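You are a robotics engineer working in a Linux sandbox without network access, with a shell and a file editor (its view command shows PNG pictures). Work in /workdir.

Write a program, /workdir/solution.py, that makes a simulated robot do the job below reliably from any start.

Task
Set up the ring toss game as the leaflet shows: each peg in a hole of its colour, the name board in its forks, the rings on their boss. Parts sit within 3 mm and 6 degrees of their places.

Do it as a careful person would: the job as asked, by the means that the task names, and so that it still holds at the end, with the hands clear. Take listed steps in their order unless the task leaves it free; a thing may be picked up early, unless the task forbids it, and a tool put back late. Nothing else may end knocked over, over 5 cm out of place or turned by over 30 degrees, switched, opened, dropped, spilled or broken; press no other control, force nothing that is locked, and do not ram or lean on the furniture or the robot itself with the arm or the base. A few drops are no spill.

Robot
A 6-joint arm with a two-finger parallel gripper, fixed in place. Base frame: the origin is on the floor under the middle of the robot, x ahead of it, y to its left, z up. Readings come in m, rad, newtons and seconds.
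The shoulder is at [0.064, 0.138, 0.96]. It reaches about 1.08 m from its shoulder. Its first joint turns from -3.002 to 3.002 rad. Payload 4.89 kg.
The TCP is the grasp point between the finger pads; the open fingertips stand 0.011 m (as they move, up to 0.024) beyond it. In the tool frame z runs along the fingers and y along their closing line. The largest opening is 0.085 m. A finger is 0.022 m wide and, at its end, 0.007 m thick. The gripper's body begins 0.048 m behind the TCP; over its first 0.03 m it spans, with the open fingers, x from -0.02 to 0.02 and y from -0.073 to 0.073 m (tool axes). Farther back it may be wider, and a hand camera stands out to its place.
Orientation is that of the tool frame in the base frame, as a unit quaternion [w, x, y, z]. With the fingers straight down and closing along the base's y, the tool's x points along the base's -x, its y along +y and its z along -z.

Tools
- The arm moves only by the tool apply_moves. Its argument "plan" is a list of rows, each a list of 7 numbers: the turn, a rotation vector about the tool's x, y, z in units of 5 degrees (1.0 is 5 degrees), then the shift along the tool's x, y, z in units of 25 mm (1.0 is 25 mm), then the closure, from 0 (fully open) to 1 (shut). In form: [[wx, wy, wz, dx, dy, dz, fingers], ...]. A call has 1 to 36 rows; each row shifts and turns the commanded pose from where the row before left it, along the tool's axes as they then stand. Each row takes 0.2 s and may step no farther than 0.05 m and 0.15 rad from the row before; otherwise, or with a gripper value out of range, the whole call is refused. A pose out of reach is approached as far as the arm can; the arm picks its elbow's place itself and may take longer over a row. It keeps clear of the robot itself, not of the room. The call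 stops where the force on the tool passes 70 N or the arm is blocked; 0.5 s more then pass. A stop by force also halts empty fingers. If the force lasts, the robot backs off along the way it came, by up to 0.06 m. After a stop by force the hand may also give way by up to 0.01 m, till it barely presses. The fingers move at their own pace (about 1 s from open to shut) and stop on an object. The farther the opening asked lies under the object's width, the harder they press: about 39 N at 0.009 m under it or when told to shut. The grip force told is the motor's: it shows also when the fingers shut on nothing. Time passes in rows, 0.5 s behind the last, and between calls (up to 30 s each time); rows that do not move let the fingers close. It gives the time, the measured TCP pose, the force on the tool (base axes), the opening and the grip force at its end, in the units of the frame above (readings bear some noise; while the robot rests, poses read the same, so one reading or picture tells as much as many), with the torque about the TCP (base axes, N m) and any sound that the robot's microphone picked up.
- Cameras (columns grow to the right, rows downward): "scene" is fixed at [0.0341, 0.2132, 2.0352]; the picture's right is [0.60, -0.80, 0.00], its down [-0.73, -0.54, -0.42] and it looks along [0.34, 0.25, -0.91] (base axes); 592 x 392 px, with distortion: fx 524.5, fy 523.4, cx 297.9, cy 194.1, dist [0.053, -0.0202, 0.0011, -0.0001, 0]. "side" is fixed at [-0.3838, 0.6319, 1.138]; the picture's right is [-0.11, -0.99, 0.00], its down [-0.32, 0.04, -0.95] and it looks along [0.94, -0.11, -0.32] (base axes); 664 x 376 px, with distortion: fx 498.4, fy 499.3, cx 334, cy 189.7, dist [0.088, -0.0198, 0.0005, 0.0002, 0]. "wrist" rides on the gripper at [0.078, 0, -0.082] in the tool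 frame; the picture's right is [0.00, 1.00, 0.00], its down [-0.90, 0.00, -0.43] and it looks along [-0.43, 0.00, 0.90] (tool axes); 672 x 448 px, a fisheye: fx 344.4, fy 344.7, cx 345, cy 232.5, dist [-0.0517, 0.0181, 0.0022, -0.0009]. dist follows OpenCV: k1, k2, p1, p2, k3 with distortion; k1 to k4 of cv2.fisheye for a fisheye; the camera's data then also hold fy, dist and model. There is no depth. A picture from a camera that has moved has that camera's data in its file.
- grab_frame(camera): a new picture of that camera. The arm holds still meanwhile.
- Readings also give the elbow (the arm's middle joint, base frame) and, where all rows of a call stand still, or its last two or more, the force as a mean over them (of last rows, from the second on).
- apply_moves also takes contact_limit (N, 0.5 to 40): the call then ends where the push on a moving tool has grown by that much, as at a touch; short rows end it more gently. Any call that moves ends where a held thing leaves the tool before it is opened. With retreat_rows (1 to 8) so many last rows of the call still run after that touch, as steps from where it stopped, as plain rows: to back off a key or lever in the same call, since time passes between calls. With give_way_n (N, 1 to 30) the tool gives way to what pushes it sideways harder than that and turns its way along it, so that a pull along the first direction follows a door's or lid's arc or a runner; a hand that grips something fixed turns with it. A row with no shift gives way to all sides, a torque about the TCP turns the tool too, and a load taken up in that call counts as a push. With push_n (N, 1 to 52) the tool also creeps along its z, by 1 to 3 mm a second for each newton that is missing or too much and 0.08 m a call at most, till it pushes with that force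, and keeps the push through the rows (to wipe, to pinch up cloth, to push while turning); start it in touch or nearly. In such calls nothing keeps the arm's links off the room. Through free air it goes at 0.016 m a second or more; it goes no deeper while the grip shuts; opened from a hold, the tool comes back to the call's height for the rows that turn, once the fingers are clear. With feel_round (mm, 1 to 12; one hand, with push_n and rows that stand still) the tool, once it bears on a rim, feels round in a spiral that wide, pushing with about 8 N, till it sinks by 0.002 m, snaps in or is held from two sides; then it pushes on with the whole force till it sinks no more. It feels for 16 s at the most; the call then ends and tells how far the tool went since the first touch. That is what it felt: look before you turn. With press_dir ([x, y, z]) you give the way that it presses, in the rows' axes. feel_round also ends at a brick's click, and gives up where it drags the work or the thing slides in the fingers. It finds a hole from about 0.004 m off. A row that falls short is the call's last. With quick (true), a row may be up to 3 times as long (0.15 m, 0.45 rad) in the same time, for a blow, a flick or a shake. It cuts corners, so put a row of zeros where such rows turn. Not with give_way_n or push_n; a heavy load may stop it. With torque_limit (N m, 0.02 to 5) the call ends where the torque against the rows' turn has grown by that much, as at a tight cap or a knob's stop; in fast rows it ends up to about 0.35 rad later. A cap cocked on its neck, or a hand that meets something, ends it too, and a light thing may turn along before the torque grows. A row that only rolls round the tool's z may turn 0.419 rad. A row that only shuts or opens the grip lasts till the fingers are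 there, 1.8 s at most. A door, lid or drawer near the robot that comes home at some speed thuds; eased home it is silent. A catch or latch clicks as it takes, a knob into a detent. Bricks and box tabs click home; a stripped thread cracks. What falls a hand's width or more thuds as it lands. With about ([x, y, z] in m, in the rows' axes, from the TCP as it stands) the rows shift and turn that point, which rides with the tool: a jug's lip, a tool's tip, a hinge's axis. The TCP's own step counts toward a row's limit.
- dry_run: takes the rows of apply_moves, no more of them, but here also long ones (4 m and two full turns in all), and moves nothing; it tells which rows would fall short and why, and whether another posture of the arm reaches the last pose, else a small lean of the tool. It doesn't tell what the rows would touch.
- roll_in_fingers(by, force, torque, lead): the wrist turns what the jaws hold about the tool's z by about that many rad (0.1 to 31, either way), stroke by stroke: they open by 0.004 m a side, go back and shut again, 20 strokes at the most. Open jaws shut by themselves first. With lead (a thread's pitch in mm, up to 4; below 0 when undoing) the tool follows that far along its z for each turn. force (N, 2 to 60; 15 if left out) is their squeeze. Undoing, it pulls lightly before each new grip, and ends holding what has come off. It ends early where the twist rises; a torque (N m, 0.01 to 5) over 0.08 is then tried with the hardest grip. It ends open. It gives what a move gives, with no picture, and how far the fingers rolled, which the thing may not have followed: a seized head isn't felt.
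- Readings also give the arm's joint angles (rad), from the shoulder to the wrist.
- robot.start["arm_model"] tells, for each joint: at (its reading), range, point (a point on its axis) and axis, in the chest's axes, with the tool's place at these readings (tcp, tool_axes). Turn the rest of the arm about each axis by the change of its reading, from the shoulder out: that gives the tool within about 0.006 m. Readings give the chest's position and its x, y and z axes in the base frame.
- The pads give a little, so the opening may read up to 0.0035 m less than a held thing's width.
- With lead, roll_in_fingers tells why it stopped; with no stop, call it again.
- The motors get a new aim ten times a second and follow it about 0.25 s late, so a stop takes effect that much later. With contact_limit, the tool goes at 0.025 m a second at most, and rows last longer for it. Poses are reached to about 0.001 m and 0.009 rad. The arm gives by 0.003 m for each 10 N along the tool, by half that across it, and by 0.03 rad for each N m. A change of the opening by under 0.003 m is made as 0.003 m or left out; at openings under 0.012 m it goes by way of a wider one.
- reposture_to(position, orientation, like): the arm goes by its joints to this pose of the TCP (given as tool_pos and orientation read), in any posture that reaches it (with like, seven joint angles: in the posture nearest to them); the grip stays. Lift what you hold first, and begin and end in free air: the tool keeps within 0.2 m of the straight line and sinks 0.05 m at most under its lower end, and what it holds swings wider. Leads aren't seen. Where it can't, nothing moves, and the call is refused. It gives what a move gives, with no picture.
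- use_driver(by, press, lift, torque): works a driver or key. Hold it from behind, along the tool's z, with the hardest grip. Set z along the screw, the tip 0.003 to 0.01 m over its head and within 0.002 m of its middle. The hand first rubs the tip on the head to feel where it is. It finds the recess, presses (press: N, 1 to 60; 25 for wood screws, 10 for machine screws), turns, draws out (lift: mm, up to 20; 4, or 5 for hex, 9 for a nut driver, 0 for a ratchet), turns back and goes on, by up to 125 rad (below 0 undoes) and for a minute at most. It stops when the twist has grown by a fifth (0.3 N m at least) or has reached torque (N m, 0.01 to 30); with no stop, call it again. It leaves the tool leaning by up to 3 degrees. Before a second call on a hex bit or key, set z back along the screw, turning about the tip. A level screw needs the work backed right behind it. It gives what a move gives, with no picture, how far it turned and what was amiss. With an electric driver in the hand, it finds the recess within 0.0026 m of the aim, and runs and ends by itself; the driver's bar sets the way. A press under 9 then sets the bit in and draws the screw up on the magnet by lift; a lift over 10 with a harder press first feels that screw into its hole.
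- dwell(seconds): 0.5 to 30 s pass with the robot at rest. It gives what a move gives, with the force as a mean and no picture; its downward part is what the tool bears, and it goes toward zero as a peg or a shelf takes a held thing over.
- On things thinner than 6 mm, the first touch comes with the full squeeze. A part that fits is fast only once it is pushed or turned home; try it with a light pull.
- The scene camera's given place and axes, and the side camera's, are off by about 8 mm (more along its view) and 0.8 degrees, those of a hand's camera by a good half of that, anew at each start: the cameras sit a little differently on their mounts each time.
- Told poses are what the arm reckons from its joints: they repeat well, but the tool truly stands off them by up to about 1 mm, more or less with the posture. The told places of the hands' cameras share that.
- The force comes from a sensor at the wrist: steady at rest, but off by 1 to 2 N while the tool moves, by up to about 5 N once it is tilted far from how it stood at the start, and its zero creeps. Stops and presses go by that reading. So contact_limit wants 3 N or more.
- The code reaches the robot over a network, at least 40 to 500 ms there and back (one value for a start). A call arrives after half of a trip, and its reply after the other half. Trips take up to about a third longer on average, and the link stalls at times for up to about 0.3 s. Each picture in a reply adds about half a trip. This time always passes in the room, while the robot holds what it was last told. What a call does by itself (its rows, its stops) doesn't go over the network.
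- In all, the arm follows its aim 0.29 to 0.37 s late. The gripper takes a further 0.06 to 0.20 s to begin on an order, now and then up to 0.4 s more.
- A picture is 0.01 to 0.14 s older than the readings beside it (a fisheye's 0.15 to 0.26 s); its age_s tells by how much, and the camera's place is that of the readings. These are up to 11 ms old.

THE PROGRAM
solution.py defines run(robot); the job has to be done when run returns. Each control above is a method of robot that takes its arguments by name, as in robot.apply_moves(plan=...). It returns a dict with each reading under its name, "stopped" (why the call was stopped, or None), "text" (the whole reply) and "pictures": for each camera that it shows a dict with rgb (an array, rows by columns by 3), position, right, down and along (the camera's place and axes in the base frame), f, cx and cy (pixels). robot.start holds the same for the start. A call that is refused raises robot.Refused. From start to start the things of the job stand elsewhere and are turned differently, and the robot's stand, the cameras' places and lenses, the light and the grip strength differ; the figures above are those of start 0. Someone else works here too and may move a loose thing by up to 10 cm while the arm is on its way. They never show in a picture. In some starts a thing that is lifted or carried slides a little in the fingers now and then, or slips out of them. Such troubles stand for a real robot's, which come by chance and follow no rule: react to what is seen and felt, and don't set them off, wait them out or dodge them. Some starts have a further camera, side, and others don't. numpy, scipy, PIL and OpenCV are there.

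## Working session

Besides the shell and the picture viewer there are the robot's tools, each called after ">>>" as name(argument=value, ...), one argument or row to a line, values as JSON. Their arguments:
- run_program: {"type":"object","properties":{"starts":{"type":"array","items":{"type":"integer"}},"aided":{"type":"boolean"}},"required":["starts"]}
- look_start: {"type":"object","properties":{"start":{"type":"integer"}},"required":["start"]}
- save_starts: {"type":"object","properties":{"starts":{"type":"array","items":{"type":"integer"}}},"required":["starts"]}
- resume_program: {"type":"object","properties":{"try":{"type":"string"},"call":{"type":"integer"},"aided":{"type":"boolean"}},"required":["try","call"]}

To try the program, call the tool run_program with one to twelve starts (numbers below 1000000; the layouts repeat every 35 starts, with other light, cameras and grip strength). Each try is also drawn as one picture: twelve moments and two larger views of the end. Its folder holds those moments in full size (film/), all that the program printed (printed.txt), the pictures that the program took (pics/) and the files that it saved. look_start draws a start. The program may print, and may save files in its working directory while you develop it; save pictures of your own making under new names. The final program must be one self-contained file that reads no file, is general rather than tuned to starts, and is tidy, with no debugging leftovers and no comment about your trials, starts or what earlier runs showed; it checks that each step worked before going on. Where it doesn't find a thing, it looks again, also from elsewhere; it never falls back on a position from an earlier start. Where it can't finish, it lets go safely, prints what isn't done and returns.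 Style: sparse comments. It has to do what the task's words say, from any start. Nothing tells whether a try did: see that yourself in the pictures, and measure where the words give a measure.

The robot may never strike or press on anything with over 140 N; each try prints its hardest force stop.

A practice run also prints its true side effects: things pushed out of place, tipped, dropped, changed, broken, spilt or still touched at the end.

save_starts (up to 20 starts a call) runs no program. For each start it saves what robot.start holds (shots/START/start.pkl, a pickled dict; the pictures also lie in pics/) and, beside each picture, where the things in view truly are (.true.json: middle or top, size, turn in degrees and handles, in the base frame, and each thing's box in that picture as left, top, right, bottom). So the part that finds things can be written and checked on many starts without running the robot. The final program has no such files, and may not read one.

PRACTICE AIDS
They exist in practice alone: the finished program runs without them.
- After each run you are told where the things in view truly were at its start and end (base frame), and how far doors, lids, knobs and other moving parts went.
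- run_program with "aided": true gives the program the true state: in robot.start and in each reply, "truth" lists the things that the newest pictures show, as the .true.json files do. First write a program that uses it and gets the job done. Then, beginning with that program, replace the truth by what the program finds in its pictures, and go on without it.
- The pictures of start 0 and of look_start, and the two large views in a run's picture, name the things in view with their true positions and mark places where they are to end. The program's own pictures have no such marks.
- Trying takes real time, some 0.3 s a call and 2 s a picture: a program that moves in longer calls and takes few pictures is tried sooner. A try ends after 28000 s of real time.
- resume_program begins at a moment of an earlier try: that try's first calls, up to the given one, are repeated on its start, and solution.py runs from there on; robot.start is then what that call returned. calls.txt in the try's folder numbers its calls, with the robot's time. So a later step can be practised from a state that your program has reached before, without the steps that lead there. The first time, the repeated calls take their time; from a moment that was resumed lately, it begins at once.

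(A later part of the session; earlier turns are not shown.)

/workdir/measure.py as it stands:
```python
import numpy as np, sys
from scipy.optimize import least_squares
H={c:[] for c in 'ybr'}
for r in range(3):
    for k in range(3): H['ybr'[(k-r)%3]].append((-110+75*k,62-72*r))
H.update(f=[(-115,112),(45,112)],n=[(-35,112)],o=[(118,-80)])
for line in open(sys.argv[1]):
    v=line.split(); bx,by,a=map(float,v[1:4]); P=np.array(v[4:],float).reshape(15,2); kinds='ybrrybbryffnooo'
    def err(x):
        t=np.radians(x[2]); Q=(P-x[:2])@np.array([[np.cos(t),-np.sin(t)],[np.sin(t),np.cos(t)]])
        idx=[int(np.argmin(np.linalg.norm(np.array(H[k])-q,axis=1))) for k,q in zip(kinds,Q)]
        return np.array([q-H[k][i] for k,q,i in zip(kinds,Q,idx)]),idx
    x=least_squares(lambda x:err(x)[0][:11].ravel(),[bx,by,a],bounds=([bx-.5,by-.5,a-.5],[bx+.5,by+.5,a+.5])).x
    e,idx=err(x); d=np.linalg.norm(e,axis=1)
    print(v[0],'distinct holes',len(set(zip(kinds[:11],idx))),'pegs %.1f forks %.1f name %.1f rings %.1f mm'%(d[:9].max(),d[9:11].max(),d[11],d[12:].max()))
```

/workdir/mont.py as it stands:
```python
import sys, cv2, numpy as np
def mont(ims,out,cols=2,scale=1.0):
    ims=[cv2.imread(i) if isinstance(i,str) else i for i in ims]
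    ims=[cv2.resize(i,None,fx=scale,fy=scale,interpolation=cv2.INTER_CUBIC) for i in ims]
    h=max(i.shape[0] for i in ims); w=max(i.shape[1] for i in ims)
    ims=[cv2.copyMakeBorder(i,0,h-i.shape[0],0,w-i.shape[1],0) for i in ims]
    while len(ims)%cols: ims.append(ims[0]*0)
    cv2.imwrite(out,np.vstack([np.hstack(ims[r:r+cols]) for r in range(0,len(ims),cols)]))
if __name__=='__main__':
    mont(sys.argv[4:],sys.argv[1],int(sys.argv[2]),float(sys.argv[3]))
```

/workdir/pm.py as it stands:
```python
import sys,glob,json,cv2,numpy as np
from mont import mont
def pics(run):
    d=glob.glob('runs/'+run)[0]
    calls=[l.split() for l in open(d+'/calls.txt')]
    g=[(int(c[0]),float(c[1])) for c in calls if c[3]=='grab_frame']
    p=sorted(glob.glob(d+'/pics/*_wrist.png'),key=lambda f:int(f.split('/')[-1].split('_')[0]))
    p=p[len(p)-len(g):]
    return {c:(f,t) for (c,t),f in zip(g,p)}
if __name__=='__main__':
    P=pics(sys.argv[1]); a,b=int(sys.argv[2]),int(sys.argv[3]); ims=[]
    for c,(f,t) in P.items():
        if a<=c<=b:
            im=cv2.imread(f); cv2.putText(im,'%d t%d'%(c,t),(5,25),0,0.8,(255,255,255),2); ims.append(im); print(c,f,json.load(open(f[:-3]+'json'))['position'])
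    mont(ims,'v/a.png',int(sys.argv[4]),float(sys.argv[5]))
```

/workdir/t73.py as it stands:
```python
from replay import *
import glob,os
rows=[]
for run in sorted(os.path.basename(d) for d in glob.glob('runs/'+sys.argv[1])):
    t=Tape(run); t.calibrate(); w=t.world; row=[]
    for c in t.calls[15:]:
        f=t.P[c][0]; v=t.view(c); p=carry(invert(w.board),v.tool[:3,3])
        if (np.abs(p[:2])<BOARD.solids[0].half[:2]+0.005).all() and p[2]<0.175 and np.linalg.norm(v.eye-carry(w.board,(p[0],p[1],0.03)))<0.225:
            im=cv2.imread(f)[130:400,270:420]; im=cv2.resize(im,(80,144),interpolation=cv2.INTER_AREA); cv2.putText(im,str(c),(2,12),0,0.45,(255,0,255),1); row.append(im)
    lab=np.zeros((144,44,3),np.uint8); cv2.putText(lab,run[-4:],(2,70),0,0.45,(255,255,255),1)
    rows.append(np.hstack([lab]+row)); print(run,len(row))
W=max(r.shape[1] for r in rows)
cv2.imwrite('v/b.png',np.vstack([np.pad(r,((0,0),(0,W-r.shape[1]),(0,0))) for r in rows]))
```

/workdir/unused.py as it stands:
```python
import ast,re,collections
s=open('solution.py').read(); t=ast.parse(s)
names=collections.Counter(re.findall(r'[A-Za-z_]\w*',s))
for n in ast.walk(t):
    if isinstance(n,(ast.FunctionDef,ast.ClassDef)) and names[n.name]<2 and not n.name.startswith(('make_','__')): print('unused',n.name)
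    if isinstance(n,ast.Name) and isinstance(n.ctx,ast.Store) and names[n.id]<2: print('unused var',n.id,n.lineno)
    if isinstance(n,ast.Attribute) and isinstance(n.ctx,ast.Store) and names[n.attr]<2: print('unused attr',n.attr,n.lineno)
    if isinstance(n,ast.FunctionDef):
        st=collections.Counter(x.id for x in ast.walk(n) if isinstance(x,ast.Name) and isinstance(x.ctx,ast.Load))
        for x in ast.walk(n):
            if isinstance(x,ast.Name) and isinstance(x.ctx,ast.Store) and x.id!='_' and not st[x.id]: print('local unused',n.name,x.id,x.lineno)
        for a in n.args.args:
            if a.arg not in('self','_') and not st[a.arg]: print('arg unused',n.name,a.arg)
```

View /workdir/runs/061_start1172/film.png

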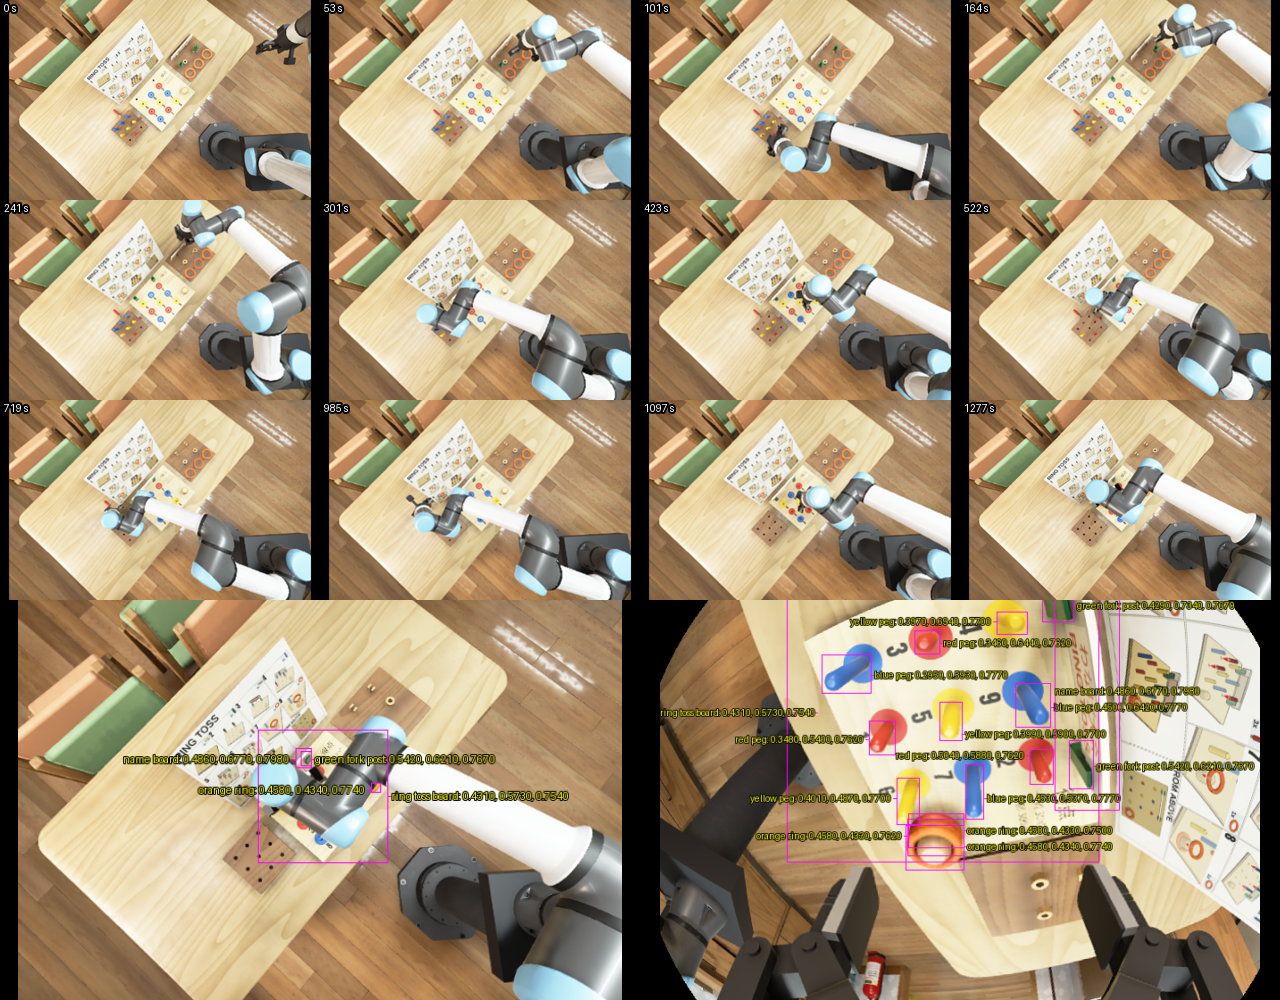

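>>> run_program(
  starts=[1184,1185,1186,1188,1189,1190,1191,1192,1193,1200,1218],
)

```text
start 1184: the program ran to its end; ended at 1658 s after 606 calls; force stops 0; side effects: none; picture: runs/062_start1184/film.png
truly, at the start (base frame, m): ring toss board middle [0.502, 0.562, 0.754], turned -43.0 degrees; yellow peg middle [0.361, 0.75, 0.768], turned -45.0 degrees; blue peg middle [0.396, 0.785, 0.775], turned -45.0 degrees; red peg middle [0.247, 0.834, 0.752], turned -118.0 degrees; red peg middle [0.415, 0.723, 0.743], turned 18.0 degrees; yellow peg middle [0.325, 0.785, 0.768], turned -45.0 degrees; blue peg middle [0.361, 0.82, 0.775], turned -45.0 degrees; blue peg middle [0.325, 0.856, 0.775], turned -45.0 degrees; red peg middle [0.331, 0.905, 0.752], turned 106.0 degrees; yellow peg middle [0.29, 0.82, 0.768], turned -45.0 degrees; green fork post middle [0.68, 0.44, 0.739], turned 97.0 degrees; green fork post middle [0.792, 0.339, 0.766], turned -45.0 degrees; name board middle [0.81, 0.428, 0.758], turned -45.0 degrees; orange ring middle [0.644, 0.379, 0.734], turned -44.0 degrees; orange ring middle [0.705, 0.323, 0.734], turned -45.0 degrees; orange ring middle [0.764, 0.264, 0.734], turned -45.0 degrees
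truly, at the end (base frame, m): ring toss board middle [0.502, 0.562, 0.754], turned -43.0 degrees; yellow peg middle [0.465, 0.683, 0.77], turned -80.0 degrees; blue peg middle [0.366, 0.578, 0.777], turned -81.0 degrees; red peg middle [0.415, 0.63, 0.762], turned -141.0 degrees; red peg middle [0.573, 0.58, 0.762], turned 163.0 degrees; yellow peg middle [0.474, 0.475, 0.77], turned -84.0 degrees; blue peg middle [0.525, 0.528, 0.777], turned -89.0 degrees; blue peg middle [0.519, 0.632, 0.777], turned 1.0 degrees; red peg middle [0.42, 0.526, 0.762], turned 96.0 degrees; yellow peg middle [0.47, 0.579, 0.77], turned -54.0 degrees; green fork post middle [0.495, 0.723, 0.767], turned -43.0 degrees; green fork post middle [0.612, 0.612, 0.767], turned -42.0 degrees; name board middle [0.553, 0.668, 0.798], turned -43.0 degrees; orange ring middle [0.533, 0.424, 0.75], turned -37.0 degrees; orange ring middle [0.533, 0.424, 0.762], turned -23.0 degrees; orange ring middle [0.533, 0.423, 0.774], turned -44.0 degrees
Trying again: a blue peg slipped out of the fingers.
Trying again: a blue peg slipped out of the fingers.
Trying again: a yellow peg slipped out of the fingers.
The game is set up.

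start 1185: the program ran to its end; ended at 1083 s after 412 calls; force stops 0; side effects: none; picture: runs/062_start1185/film.png
truly, at the start (base frame, m): ring toss board middle [0.355, 0.564, 0.754], turned -46.0 degrees; yellow peg middle [0.219, 0.75, 0.768], turned -45.0 degrees; blue peg middle [0.255, 0.785, 0.775], turned -45.0 degrees; red peg middle [0.065, 0.832, 0.728], turned -132.0 degrees; red peg middle [0.181, 0.662, 0.752], turned -127.0 degrees; yellow peg middle [0.184, 0.785, 0.768], turned -45.0 degrees; blue peg middle [0.219, 0.82, 0.775], turned -45.0 degrees; blue peg middle [0.184, 0.856, 0.775], turned -45.0 degrees; red peg middle [0.113, 0.785, 0.76], turned -45.0 degrees; yellow peg middle [0.148, 0.82, 0.768], turned -45.0 degrees; green fork post middle [0.554, 0.442, 0.765], turned -175.0 degrees; green fork post middle [0.651, 0.339, 0.766], turned -45.0 degrees; name board middle [0.668, 0.428, 0.758], turned -45.0 degrees; orange ring middle [0.505, 0.382, 0.734], turned -45.0 degrees; orange ring middle [0.564, 0.323, 0.734], turned -45.0 degrees; orange ring middle [0.622, 0.264, 0.734], turned -45.0 degrees
truly, at the end (base frame, m): ring toss board middle [0.355, 0.564, 0.754], turned -46.0 degrees; yellow peg middle [0.324, 0.479, 0.77], turned -81.0 degrees; blue peg middle [0.376, 0.529, 0.777], turned -73.0 degrees; red peg middle [0.273, 0.532, 0.762], turned -15.0 degrees; red peg middle [0.428, 0.578, 0.762], turned -153.0 degrees; yellow peg middle [0.324, 0.582, 0.77], turned -77.0 degrees; blue peg middle [0.22, 0.586, 0.777], turned -66.0 degrees; blue peg middle [0.376, 0.632, 0.777], turned -64.0 degrees; red peg middle [0.272, 0.636, 0.762], turned -55.0 degrees; yellow peg middle [0.324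, 0.686, 0.77], turned -69.0 degrees; green fork post middle [0.467, 0.609, 0.767], turned 134.0 degrees; green fork post middle [0.356, 0.724, 0.767], turned -46.0 degrees; name board middle [0.412, 0.666, 0.798], turned -46.0 degrees; orange ring middle [0.379, 0.424, 0.75], turned 28.0 degrees; orange ring middle [0.38, 0.424, 0.762], turned 36.0 degrees; orange ring middle [0.38, 0.424, 0.774], turned 9.0 degrees
The game is set up.

start 1186: the program ran to its end; ended at 916 s after 397 calls; force stops 0; side effects: none; picture: runs/062_start1186/film.png
truly, at the start (base frame, m): ring toss board middle [0.389, 0.599, 0.754], turned -48.0 degrees; yellow peg middle [0.254, 0.785, 0.768], turned -45.0 degrees; blue peg middle [0.29, 0.82, 0.775], turned -45.0 degrees; red peg middle [0.238, 0.691, 0.746], turned 53.0 degrees; red peg middle [0.282, 0.734, 0.744], turned 112.0 degrees; yellow peg middle [0.219, 0.82, 0.768], turned -45.0 degrees; blue peg middle [0.254, 0.856, 0.775], turned -45.0 degrees; blue peg middle [0.219, 0.891, 0.775], turned -45.0 degrees; red peg middle [0.184, 0.785, 0.76], turned 63.0 degrees; yellow peg middle [0.184, 0.856, 0.768], turned -45.0 degrees; green fork post middle [0.578, 0.487, 0.739], turned -168.0 degrees; green fork post middle [0.686, 0.375, 0.766], turned -45.0 degrees; name board middle [0.703, 0.463, 0.758], turned -45.0 degrees; orange ring middle [0.54, 0.417, 0.734], turned -45.0 degrees; orange ring middle [0.599, 0.359, 0.734], turned -45.0 degrees; orange ring middle [0.658, 0.3, 0.734], turned -45.0 degrees
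truly, at the end (base frame, m): ring toss board middle [0.389, 0.599, 0.754], turned -48.0 degrees; yellow peg middle [0.355, 0.515, 0.77], turned -85.0 degrees; blue peg middle [0.254, 0.627, 0.777], turned -71.0 degrees; red peg middle [0.304, 0.571, 0.762], turned 163.0 degrees; red peg middle [0.309, 0.675, 0.762], turned 133.0 degrees; yellow peg middle [0.359, 0.619, 0.77], turned -77.0 degrees; blue peg middle [0.408, 0.564, 0.777], turned -83.0 degrees; blue peg middle [0.411, 0.667, 0.777], turned -72.0 degrees; red peg middle [0.461, 0.611, 0.762], turned 32.0 degrees; yellow peg middle [0.361, 0.723, 0.77], turned -68.0 degrees; green fork post middle [0.395, 0.759, 0.767], turned 132.0 degrees; green fork post middle [0.502, 0.64, 0.767], turned -48.0 degrees; name board middle [0.449, 0.7, 0.798], turned -48.0 degrees; orange ring middle [0.408, 0.458, 0.75], turned 18.0 degrees; orange ring middle [0.408, 0.458, 0.762], turned 22.0 degrees; orange ring middle [0.408, 0.458, 0.774], turned 1.0 degrees
The game is set up.

start 1188: the program ran to its end; ended at 1036 s after 443 calls; force stops 0; side effects: none; picture: runs/062_start1188/film.png
truly, at the start (base frame, m): ring toss board middle [0.392, 0.6, 0.754], turned -47.0 degrees; yellow peg middle [0.255, 0.785, 0.768], turned -45.0 degrees; blue peg middle [0.29, 0.82, 0.775], turned -45.0 degrees; red peg middle [0.178, 0.701, 0.728], turned 136.0 degrees; red peg middle [0.141, 0.908, 0.728], turned 41.0 degrees; yellow peg middle [0.219, 0.82, 0.768], turned -45.0 degrees; blue peg middle [0.255, 0.856, 0.775], turned -45.0 degrees; blue peg middle [0.219, 0.891, 0.775], turned -45.0 degrees; red peg middle [0.089, 0.787, 0.728], turned -49.0 degrees; yellow peg middle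 [0.184, 0.856, 0.768], turned -45.0 degrees; green fork post middle [0.598, 0.484, 0.765], turned 47.0 degrees; green fork post middle [0.686, 0.375, 0.766], turned -45.0 degrees; name board middle [0.704, 0.463, 0.758], turned -45.0 degrees; orange ring middle [0.54, 0.417, 0.734], turned -45.0 degrees; orange ring middle [0.599, 0.359, 0.734], turned -45.0 degrees; orange ring middle [0.658, 0.3, 0.734], turned -45.0 degrees
truly, at the end (base frame, m): ring toss board middle [0.392, 0.6, 0.754], turned -47.0 degrees; yellow peg middle [0.359, 0.515, 0.77], turned -78.0 degrees; blue peg middle [0.412, 0.564, 0.777], turned -72.0 degrees; red peg middle [0.309, 0.57, 0.762], turned -39.0 degrees; red peg middle [0.465, 0.613, 0.762], turned -17.0 degrees; yellow peg middle [0.361, 0.619, 0.77], turned -75.0 degrees; blue peg middle [0.257, 0.624, 0.777], turned -70.0 degrees; blue peg middle [0.413, 0.668, 0.777], turned -72.0 degrees; red peg middle [0.309, 0.673, 0.762], turned -17.0 degrees; yellow peg middle [0.362, 0.723, 0.77], turned -69.0 degrees; green fork post middle [0.395, 0.76, 0.767], turned 133.0 degrees; green fork post middle [0.504, 0.644, 0.767], turned -46.0 degrees; name board middle [0.45, 0.702, 0.798], turned -47.0 degrees; orange ring middle [0.415, 0.46, 0.75], turned 28.0 degrees; orange ring middle [0.414, 0.461, 0.762], turned 30.0 degrees; orange ring middle [0.414, 0.46, 0.774], turned 1.0 degrees
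The game is set up.

start 1189: the program ran to its end; ended at 1108 s after 449 calls; force stops 0; side effects: none; picture: runs/062_start1189/film.png
truly, at the start (base frame, m): ring toss board middle [0.317, 0.539, 0.754], turned -47.0 degrees; yellow peg middle [0.207, 0.769, 0.768], turned -46.0 degrees; blue peg middle [0.242, 0.804, 0.775], turned -46.0 degrees; red peg middle [0.171, 0.734, 0.76], turned -46.0 degrees; red peg middle [0.292, 0.843, 0.728], turned -52.0 degrees; yellow peg middle [0.172, 0.805, 0.768], turned -46.0 degrees; blue peg middle [0.207, 0.84, 0.775], turned -46.0 degrees; blue peg middle [0.172, 0.875, 0.775], turned -46.0 degrees; red peg middle [0.101, 0.805, 0.76], turned -46.0 degrees; yellow peg middle [0.137, 0.84, 0.768], turned -46.0 degrees; green fork post middle [0.588, 0.458, 0.738], turned -79.0 degrees; green fork post middle [0.65, 0.34, 0.766], turned -45.0 degrees; name board middle [0.668, 0.428, 0.758], turned -45.0 degrees; orange ring middle [0.505, 0.382, 0.734], turned -45.0 degrees; orange ring middle [0.564, 0.323, 0.734], turned -45.0 degrees; orange ring middle [0.622, 0.265, 0.734], turned -45.0 degrees
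truly, at the end (base frame, m): ring toss board middle [0.317, 0.539, 0.754], turned -47.0 degrees; yellow peg middle [0.286, 0.558, 0.77], turned -68.0 degrees; blue peg middle [0.337, 0.503, 0.777], turned -73.0 degrees; red peg middle [0.235, 0.612, 0.762], turned -51.0 degrees; red peg middle [0.39, 0.551, 0.762], turned 102.0 degrees; yellow peg middle [0.284, 0.454, 0.77], turned -87.0 degrees; blue peg middle [0.183, 0.564, 0.777], turned -66.0 degrees; blue peg middle [0.339, 0.606, 0.777], turned -69.0 degrees; red peg middle [0.234, 0.509, 0.762], turned -53.0 degrees; yellow peg middle [0.289, 0.662, 0.77], turned -72.0 degrees; green fork post middle [0.321, 0.699, 0.767], turned -47.0 degrees; green fork post middle [0.43, 0.581, 0.767], turned -46.0 degrees; name board middle [0.375, 0.64, 0.798], turned -47.0 degrees; orange ring middle [0.338, 0.398, 0.75], turned 31.0 degrees; orange ring middle [0.339, 0.397, 0.762], turned 20.0 degrees; orange ring middle [0.339, 0.398, 0.774], turned -1.0 degrees
The game is set up.

start 1190: the program ran to its end; ended at 1241 s after 524 calls; force stops 0; side effects: none; picture: runs/062_start1190/film.png
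truly, at the start (base frame, m): ring toss board middle [0.457, 0.528, 0.754], turned -48.0 degrees; yellow peg middle [0.325, 0.714, 0.768], turned -45.0 degrees; blue peg middle [0.361, 0.75, 0.775], turned -45.0 degrees; red peg middle [0.353, 0.847, 0.728], turned 122.0 degrees; red peg middle [0.255, 0.714, 0.76], turned -45.0 degrees; yellow peg middle [0.29, 0.75, 0.768], turned -45.0 degrees; blue peg middle [0.325, 0.785, 0.775], turned -45.0 degrees; blue peg middle [0.29, 0.82, 0.775], turned -45.0 degrees; red peg middle [0.228, 0.812, 0.752], turned -125.0 degrees; yellow peg middle [0.255, 0.785, 0.768], turned -45.0 degrees; green fork post middle [0.686, 0.375, 0.766], turned -45.0 degrees; green fork post middle [0.757, 0.304, 0.766], turned -45.0 degrees; name board middle [0.774, 0.392, 0.758], turned -45.0 degrees; orange ring middle [0.611, 0.346, 0.734], turned -45.0 degrees; orange ring middle [0.67, 0.288, 0.734], turned -45.0 degrees; orange ring middle [0.728, 0.229, 0.734], turned -45.0 degrees
truly, at the end (base frame, m): ring toss board middle [0.457, 0.528, 0.754], turned -48.0 degrees; yellow peg middle [0.427, 0.547, 0.77], turned -78.0 degrees; blue peg middle [0.48, 0.595, 0.777], turned -83.0 degrees; red peg middle [0.53, 0.539, 0.762], turned 131.0 degrees; red peg middle [0.373, 0.498, 0.762], turned -68.0 degrees; yellow peg middle [0.43, 0.651, 0.77], turned -79.0 degrees; blue peg middle [0.477, 0.491, 0.777], turned -82.0 degrees; blue peg middle [0.323, 0.554, 0.777], turned -48.0 degrees; red peg middle [0.376, 0.602, 0.762], turned -151.0 degrees; yellow peg middle [0.423, 0.443, 0.77], turned -84.0 degrees; green fork post middle [0.464, 0.688, 0.767], turned -48.0 degrees; green fork post middle [0.57, 0.569, 0.767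], turned -48.0 degrees; name board middle [0.517, 0.628, 0.798], turned -48.0 degrees; orange ring middle [0.477, 0.386, 0.75], turned 20.0 degrees; orange ring middle [0.477, 0.386, 0.762], turned 26.0 degrees; orange ring middle [0.477, 0.387, 0.774], turned 8.0 degrees
Trying again: a fork slipped out of the fingers.
The game is set up.

start 1191: the program ran to its end; ended at 1003 s after 424 calls; force stops 0; side effects: none; picture: runs/062_start1191/film.png
truly, at the start (base frame, m): ring toss board middle [0.293, 0.568, 0.754], turned -43.0 degrees; yellow peg middle [0.148, 0.75, 0.768], turned -45.0 degrees; blue peg middle [0.184, 0.785, 0.775], turned -45.0 degrees; red peg middle [-0.007, 0.789, 0.752], turned -49.0 degrees; red peg middle [0.109, 0.664, 0.752], turned 104.0 degrees; yellow peg middle [0.113, 0.785, 0.768], turned -45.0 degrees; blue peg middle [0.148, 0.82, 0.775], turned -45.0 degrees; blue peg middle [0.113, 0.856, 0.775], turned -45.0 degrees; red peg middle [0.187, 0.729, 0.728], turned -40.0 degrees; yellow peg middle [0.078, 0.82, 0.768], turned -45.0 degrees; green fork post middle [0.482, 0.438, 0.765], turned 175.0 degrees; green fork post middle [0.58, 0.339, 0.766], turned -45.0 degrees; name board middle [0.598, 0.428, 0.758], turned -45.0 degrees; orange ring middle [0.434, 0.382, 0.734], turned -45.0 degrees; orange ring middle [0.493, 0.323, 0.734], turned -45.0 degrees; orange ring middle [0.552, 0.264, 0.734], turned -45.0 degrees
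truly, at the end (base frame, m): ring toss board middle [0.293, 0.568, 0.754], turned -43.0 degrees; yellow peg middle [0.266, 0.481, 0.77], turned -79.0 degrees; blue peg middle [0.314, 0.533, 0.777], turned -79.0 degrees; red peg middle [0.364, 0.586, 0.762], turned -84.0 degrees; red peg middle [0.206, 0.636, 0.762], turned 96.0 degrees; yellow peg middle [0.261, 0.584, 0.77], turned -55.0 degrees; blue peg middle [0.156, 0.584, 0.777], turned -63.0 degrees; blue peg middle [0.31, 0.637, 0.777], turned -74.0 degrees; red peg middle [0.21, 0.532, 0.762], turned 47.0 degrees; yellow peg middle [0.256, 0.688, 0.77], turned -79.0 degrees; green fork post middle [0.402, 0.618, 0.767], turned 137.0 degrees; green fork post middle [0.286, 0.728, 0.767], turned -43.0 degrees; name board middle [0.345, 0.673, 0.798], turned -43.0 degrees; orange ring middle [0.324, 0.429, 0.75], turned -56.0 degrees; orange ring middle [0.324, 0.43, 0.762], turned 30.0 degrees; orange ring middle [0.324, 0.429, 0.774], turned 4.0 degrees
The game is set up.

start 1192: the program ran to its end; ended at 1043 s after 458 calls; force stops 0; side effects: none; picture: runs/062_start1192/film.png
truly, at the start (base frame, m): ring toss board middle [0.374, 0.518, 0.754], turned -38.0 degrees; yellow peg middle [0.254, 0.714, 0.768], turned -45.0 degrees; blue peg middle [0.29, 0.75, 0.775], turned -45.0 degrees; red peg middle [0.219, 0.679, 0.76], turned -45.0 degrees; red peg middle [0.173, 0.868, 0.728], turned 35.0 degrees; yellow peg middle [0.219, 0.75, 0.768], turned -45.0 degrees; blue peg middle [0.254, 0.785, 0.775], turned -45.0 degrees; blue peg middle [0.219, 0.82, 0.775], turned -45.0 degrees; red peg middle [0.262, 0.867, 0.728], turned 138.0 degrees; yellow peg middle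 [0.184, 0.785, 0.768], turned -45.0 degrees; green fork post middle [0.597, 0.405, 0.765], turned 92.0 degrees; green fork post middle [0.686, 0.304, 0.766], turned -45.0 degrees; name board middle [0.703, 0.393, 0.758], turned -45.0 degrees; orange ring middle [0.54, 0.347, 0.734], turned -45.0 degrees; orange ring middle [0.599, 0.288, 0.734], turned -45.0 degrees; orange ring middle [0.658, 0.229, 0.734], turned -45.0 degrees
truly, at the end (base frame, m): ring toss board middle [0.372, 0.517, 0.754], turned -38.0 degrees; yellow peg middle [0.324, 0.633, 0.77], turned -65.0 degrees; blue peg middle [0.398, 0.484, 0.777], turned -81.0 degrees; red peg middle [0.28, 0.577, 0.762], turned -63.0 degrees; red peg middle [0.442, 0.541, 0.762], turned -67.0 degrees; yellow peg middle [0.353, 0.427, 0.77], turned -82.0 degrees; blue peg middle [0.235, 0.52, 0.777], turned -68.0 degrees; blue peg middle [0.383, 0.587, 0.777], turned -64.0 degrees; red peg middle [0.293, 0.474, 0.762], turned 83.0 degrees; yellow peg middle [0.338, 0.53, 0.77], turned -64.0 degrees; green fork post middle [0.477, 0.577, 0.767], turned 142.0 degrees; green fork post middle [0.351, 0.676, 0.767], turned -38.0 degrees; name board middle [0.414, 0.626, 0.798], turned -38.0 degrees; orange ring middle [0.415, 0.381, 0.75], turned -24.0 degrees; orange ring middle [0.416, 0.381, 0.762], turned -26.0 degrees; orange ring middle [0.415, 0.381, 0.774], turned -40.0 degrees
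The game is set up.

start 1193: the program ran to its end; ended at 1030 s after 430 calls; force stops 0; side effects: none; picture: runs/062_start1193/film.png
truly, at the start (base frame, m): ring toss board middle [0.287, 0.583, 0.754], turned -48.0 degrees; yellow peg middle [0.184, 0.785, 0.768], turned -45.0 degrees; blue peg middle [0.219, 0.82, 0.775], turned -45.0 degrees; red peg middle [0.063, 0.743, 0.728], turned 131.0 degrees; red peg middle [0.082, 0.915, 0.728], turned -128.0 degrees; yellow peg middle [0.148, 0.82, 0.768], turned -45.0 degrees; blue peg middle [0.184, 0.856, 0.775], turned -45.0 degrees; blue peg middle [0.148, 0.891, 0.775], turned -45.0 degrees; red peg middle [0.113, 0.785, 0.76], turned 173.0 degrees; yellow peg middle [0.113, 0.856, 0.768], turned -45.0 degrees; green fork post middle [0.492, 0.484, 0.765], turned 48.0 degrees; green fork post middle [0.615, 0.375, 0.766], turned -45.0 degrees; name board middle [0.633, 0.463, 0.758], turned -45.0 degrees; orange ring middle [0.469, 0.417, 0.734], turned -45.0 degrees; orange ring middle [0.528, 0.359, 0.734], turned -45.0 degrees; orange ring middle [0.587, 0.3, 0.734], turned -45.0 degrees
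truly, at the end (base frame, m): ring toss board middle [0.287, 0.583, 0.754], turned -48.0 degrees; yellow peg middle [0.256, 0.601, 0.77], turned -63.0 degrees; blue peg middle [0.152, 0.609, 0.777], turned -52.0 degrees; red peg middle [0.205, 0.658, 0.762], turned 162.0 degrees; red peg middle [0.36, 0.595, 0.762], turned -79.0 degrees; yellow peg middle [0.254, 0.498, 0.77], turned -68.0 degrees; blue peg middle [0.306, 0.547, 0.777], turned -68.0 degrees; blue peg middle [0.309, 0.65, 0.777], turned -65.0 degrees; red peg middle [0.203, 0.553, 0.762], turned 156.0 degrees; yellow peg middle [0.259, 0.706, 0.77], turned -70.0 degrees; green fork post middle [0.293, 0.743, 0.767], turned 132.0 degrees; green fork post middle [0.4, 0.625, 0.767], turned -48.0 degrees; name board middle [0.347, 0.685, 0.798], turned -48.0 degrees; orange ring middle [0.308, 0.442, 0.75], turned -59.0 degrees; orange ring middle [0.307, 0.442, 0.762], turned 21.0 degrees; orange ring middle [0.307, 0.443, 0.774], turned 3.0 degrees
The game is set up.

start 1200: the program ran to its end; ended at 1054 s after 409 calls; force stops 0; side effects: none; picture: runs/062_start1200/film.png
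truly, at the start (base frame, m): ring toss board middle [0.339, 0.539, 0.754], turned -49.0 degrees; yellow peg middle [0.219, 0.75, 0.768], turned -45.0 degrees; blue peg middle [0.255, 0.785, 0.775], turned -45.0 degrees; red peg middle [0.28, 0.728, 0.74], turned -132.0 degrees; red peg middle [0.188, 0.908, 0.752], turned -59.0 degrees; yellow peg middle [0.184, 0.785, 0.768], turned -45.0 degrees; blue peg middle [0.219, 0.82, 0.775], turned -45.0 degrees; blue peg middle [0.184, 0.856, 0.775], turned -45.0 degrees; red peg middle [0.21, 0.659, 0.742], turned -142.0 degrees; yellow peg middle [0.148, 0.82, 0.768], turned -45.0 degrees; green fork post middle [0.564, 0.439, 0.765], turned -29.0 degrees; green fork post middle [0.651, 0.339, 0.766], turned -45.0 degrees; name board middle [0.668, 0.428, 0.758], turned -45.0 degrees; orange ring middle [0.505, 0.382, 0.734], turned -45.0 degrees; orange ring middle [0.564, 0.323, 0.734], turned -45.0 degrees; orange ring middle [0.622, 0.264, 0.734], turned -45.0 degrees
truly, at the end (base frame, m): ring toss board middle [0.339, 0.539, 0.754], turned -49.0 degrees; yellow peg middle [0.308, 0.559, 0.77], turned -69.0 degrees; blue peg middle [0.358, 0.502, 0.777], turned -75.0 degrees; red peg middle [0.411, 0.55, 0.762], turned 15.0 degrees; red peg middle [0.258, 0.615, 0.762], turned -66.0 degrees; yellow peg middle [0.303, 0.455, 0.77], turned -74.0 degrees; blue peg middle [0.205, 0.567, 0.777], turned -69.0 degrees; blue peg middle [0.362, 0.606, 0.777], turned -73.0 degrees; red peg middle [0.254, 0.511, 0.762], turned -39.0 degrees; yellow peg middle [0.312, 0.663, 0.77], turned -74.0 degrees; green fork post middle [0.452, 0.579, 0.767], turned -49.0 degrees; green fork post middle [0.347, 0.699, 0.767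], turned -49.0 degrees; name board middle [0.399, 0.64, 0.798], turned -49.0 degrees; orange ring middle [0.356, 0.399, 0.75], turned 21.0 degrees; orange ring middle [0.356, 0.398, 0.762], turned 31.0 degrees; orange ring middle [0.356, 0.398, 0.774], turned -10.0 degrees
Trying again: a ring was moved.
The game is set up.

start 1218: the program ran to its end; ended at 910 s after 391 calls; force stops 0; side effects: none; picture: runs/062_start1218/film.png
truly, at the start (base frame, m): ring toss board middle [0.328, 0.622, 0.754], turned -41.0 degrees; yellow peg middle [0.206, 0.836, 0.768], turned -50.0 degrees; blue peg middle [0.244, 0.868, 0.775], turned -50.0 degrees; red peg middle [0.167, 0.804, 0.76], turned -50.0 degrees; red peg middle [0.135, 0.842, 0.76], turned -50.0 degrees; yellow peg middle [0.173, 0.874, 0.768], turned -50.0 degrees; blue peg middle [0.211, 0.906, 0.775], turned -50.0 degrees; blue peg middle [0.179, 0.945, 0.775], turned -50.0 degrees; red peg middle [0.103, 0.88, 0.76], turned -50.0 degrees; yellow peg middle [0.141, 0.912, 0.768], turned -50.0 degrees; green fork post middle [0.455, 0.348, 0.757], turned 50.0 degrees; green fork post middle [0.651, 0.41, 0.766], turned -45.0 degrees; name board middle [0.668, 0.499, 0.758], turned -45.0 degrees; orange ring middle [0.505, 0.453, 0.734], turned -45.0 degrees; orange ring middle [0.564, 0.394, 0.734], turned -45.0 degrees; orange ring middle [0.622, 0.335, 0.734], turned -45.0 degrees
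truly, at the end (base frame, m): ring toss board middle [0.328, 0.622, 0.754], turned -41.0 degrees; yellow peg middle [0.304, 0.534, 0.77], turned -74.0 degrees; blue peg middle [0.351, 0.588, 0.777], turned -71.0 degrees; red peg middle [0.399, 0.642, 0.762], turned -67.0 degrees; red peg middle [0.238, 0.687, 0.762], turned -65.0 degrees; yellow peg middle [0.295, 0.638, 0.77], turned -79.0 degrees; blue peg middle [0.191, 0.633, 0.777], turned -45.0 degrees; blue peg middle [0.342, 0.692, 0.777], turned -70.0 degrees; red peg middle [0.247, 0.583, 0.762], turned -53.0 degrees; yellow peg middle [0.286, 0.741, 0.77], turned -50.0 degrees; green fork post middle [0.315, 0.782, 0.767], turned 139.0 degrees; green fork post middle [0.436, 0.676, 0.767], turned -41.0 degrees; name board middle [0.376, 0.728, 0.798], turned -41.0 degrees; orange ring middle [0.364, 0.485, 0.75], turned 29.0 degrees; orange ring middle [0.365, 0.484, 0.762], turned 35.0 degrees; orange ring middle [0.364, 0.484, 0.774], turned 9.0 degrees
The game is set up.
```

```bash
cd /workdir && export OMP_NUM_THREADS=1; cat > end62.txt <<'E'
1184 502 562 -43 465 683 366 578 415 630 573 580 474 475 525 528 519 632 420 526 470 579 495 723 612 612 553 668 533 424 533 424 533 423
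1185 355 564 -46 324 479 376 529 273 532 428 578 324 582 220 586 376 632 272 636 324 686 467 609 356 724 412 666 379 424 380 424 380 424
1186 389 599 -48 355 515 254 627 304 571 309 675 359 619 408 564 411 667 461 611 361 723 395 759 502 640 449 700 408 458 408 458 408 458
1188 392 600 -47 359 515 412 564 309 570 465 613 361 619 257 624 413 668 309 673 362 723 395 760 504 644 450 702 415 460 414 461 414 460
1189 317 539 -47 286 558 337 503 235 612 390 551 284 454 183 564 339 606 234 509 289 662 321 699 430 581 375 640 338 398 339 397 339 398
1190 457 528 -48 427 547 480 595 530 539 373 498 430 651 477 491 323 554 376 602 423 443 464 688 570 569 517 628 477 386 477 386 477 387
1191 293 568 -43 266 481 314 533 364 586 206 636 261 584 156 584 310 637 210 532 256 688 402 618 286 728 345 673 324 429 324 430 324 429
1192 372 517 -38 324 633 398 484 280 577 442 541 353 427 235 520 383 587 293 474 338 530 477 577 351 676 414 626 415 381 416 381 415 381
1193 287 583 -48 256 601 152 609 205 658 360 595 254 498 306 547 309 650 203 553 259 706 293 743 400 625 347 685 308 442 307 442 307 443
1200 339 539 -49 308 559 358 502 411 550 258 615 303 455 205 567 362 606 254 511 312 663 452 579 347 699 399 640 356 399 356 398 356 398
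1218 328 622 -41 304 534 351 588 399 642 238 687 295 638 191 633 342 692 247 583 286 741 315 782 436 676 376 728 364 485 365 484 364 484
E
python measure.py end62.txt; python t73.py '062_*' >/dev/null; python - <<'E'
import cv2
im=cv2.imread('v/b.png'); k=min(1,1900/im.shape[1]); cv2.imwrite('v/b.png',cv2.resize(im,None,fx=k,fy=k,interpolation=cv2.INTER_AREA))
E
cmp solution.py runs/062_start1184/solution.py && echo same; python unused.py; awk 'length>120' solution.py; grep -n 'say(\|DEBUG\|truth\|open(\|pickle' solution.py; grep -n '#' solution.py | grep -v -- '-----'; wc -l solution.py
```

```text
1184 distinct holes 11 pegs 1.0 forks 0.8 name 0.6 rings 1.0 mm
1185 distinct holes 11 pegs 0.9 forks 0.5 name 0.9 rings 1.0 mm
1186 distinct holes 11 pegs 1.1 forks 1.0 name 0.3 rings 0.3 mm
1188 distinct holes 11 pegs 0.9 forks 0.5 name 0.4 rings 1.8 mm
1189 distinct holes 11 pegs 0.8 forks 0.7 name 1.0 rings 0.8 mm
1190 distinct holes 11 pegs 0.6 forks 0.7 name 0.5 rings 0.7 mm
1191 distinct holes 11 pegs 0.9 forks 0.3 name 0.8 rings 1.7 mm
1192 distinct holes 11 pegs 1.0 forks 0.3 name 0.3 rings 0.6 mm
1193 distinct holes 11 pegs 0.9 forks 0.6 name 1.2 rings 1.4 mm
1200 distinct holes 11 pegs 0.8 forks 0.5 name 0.9 rings 1.5 mm
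1218 distinct holes 11 pegs 0.5 forks 0.7 name 1.4 rings 1.4 mm
same
310:# hues (degrees), least saturation across them, most saturation, least value, channel mix for edges
1077:        # A fork that stands on its prongs has much the same outline as one in its hole.
1232:        # Rows count from the commanded pose, which is never told; it is the mean of where the tool ends up.
1559:    # ---- looking
1639:    # ---- moving
1695:    # ---- handling
1733:        # The pads centre the part and square it to themselves.
1863:    # ---- the leaflet's steps
1950 solution.py
```

View /workdir/v/b.png

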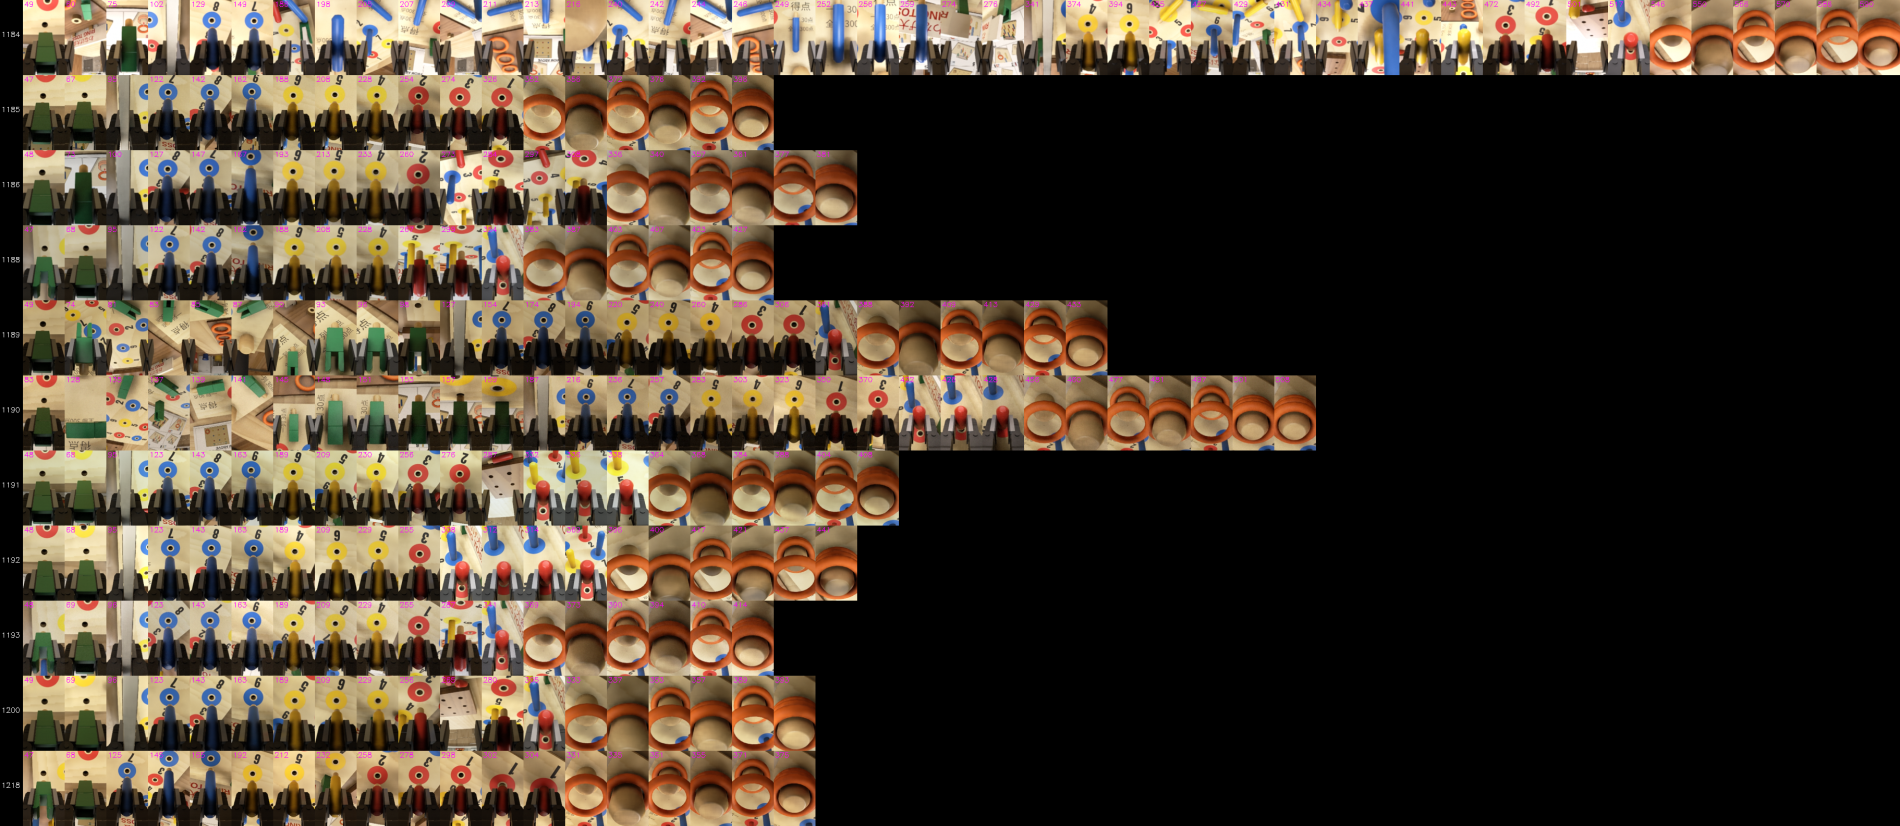

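```bash
cd /workdir && python pm.py 062_start1184 255 360 8 0.35 | wc -l
```

```text
39
```

View /workdir/v/a.png

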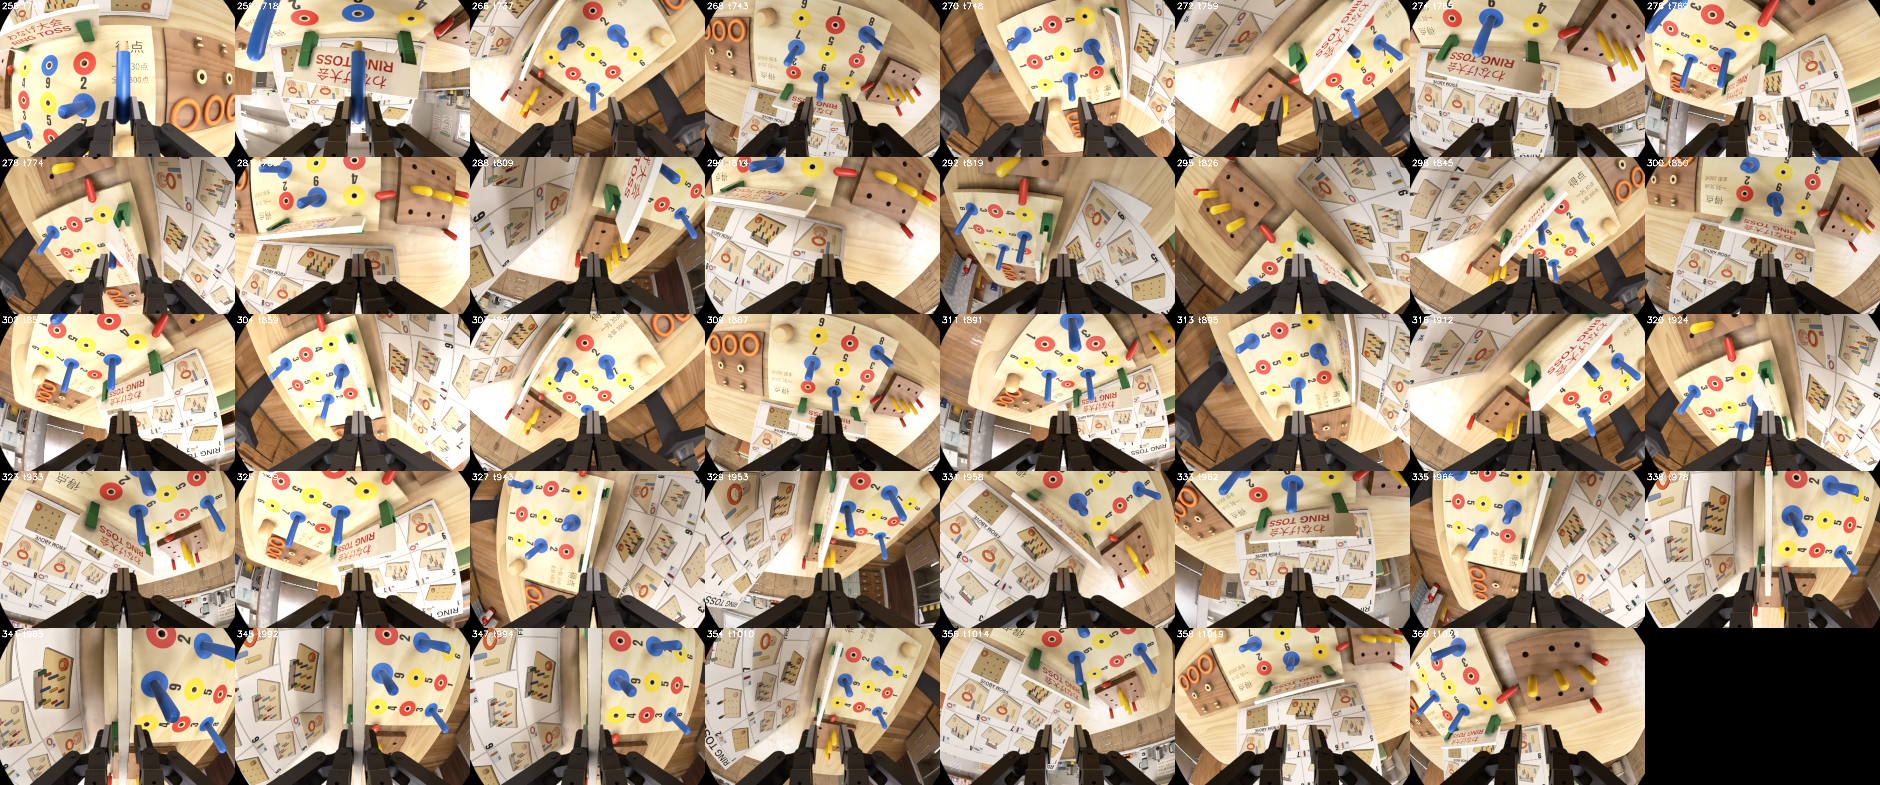

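```bash
cd /workdir && python pm.py 062_start1184 148 256 8 0.35 | wc -l; sed -n 160,208p runs/062_start1184/calls.txt | tr '\n' ';'
```

```text
39
160 430.6 s apply_moves;161 431.0 s grab_frame;162 432.8 s apply_moves;163 437.6 s apply_moves;164 437.9 s grab_frame;165 439.9 s apply_moves;166 442.1 s apply_moves;167 443.6 s apply_moves;168 444.1 s grab_frame;169 446.9 s apply_moves;170 448.4 s apply_moves;171 453.9 s apply_moves;172 454.3 s grab_frame;173 458.0 s apply_moves;174 458.4 s grab_frame;175 462.3 s apply_moves;176 462.7 s grab_frame;177 467.9 s apply_moves;178 468.3 s grab_frame;179 479.4 s apply_moves;180 479.7 s grab_frame;181 484.9 s apply_moves;182 485.2 s grab_frame;183 489.0 s apply_moves;184 489.4 s grab_frame;185 493.2 s apply_moves;186 493.6 s grab_frame;187 522.0 s apply_moves;188 523.6 s apply_moves;189 524.0 s grab_frame;190 525.8 s apply_moves;191 531.8 s apply_moves;192 532.1 s grab_frame;193 534.1 s apply_moves;194 536.3 s apply_moves;195 538.5 s apply_moves;196 538.9 s grab_frame;197 546.5 s apply_moves;198 546.9 s grab_frame;199 548.8 s apply_moves;200 552.9 s apply_moves;201 554.5 s apply_moves;202 556.9 s apply_moves;203 559.2 s apply_moves;204 564.4 s apply_moves;205 564.9 s grab_frame;206 569.8 s apply_moves;207 570.1 s grab_frame;208 574.0 s apply_moves;
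```

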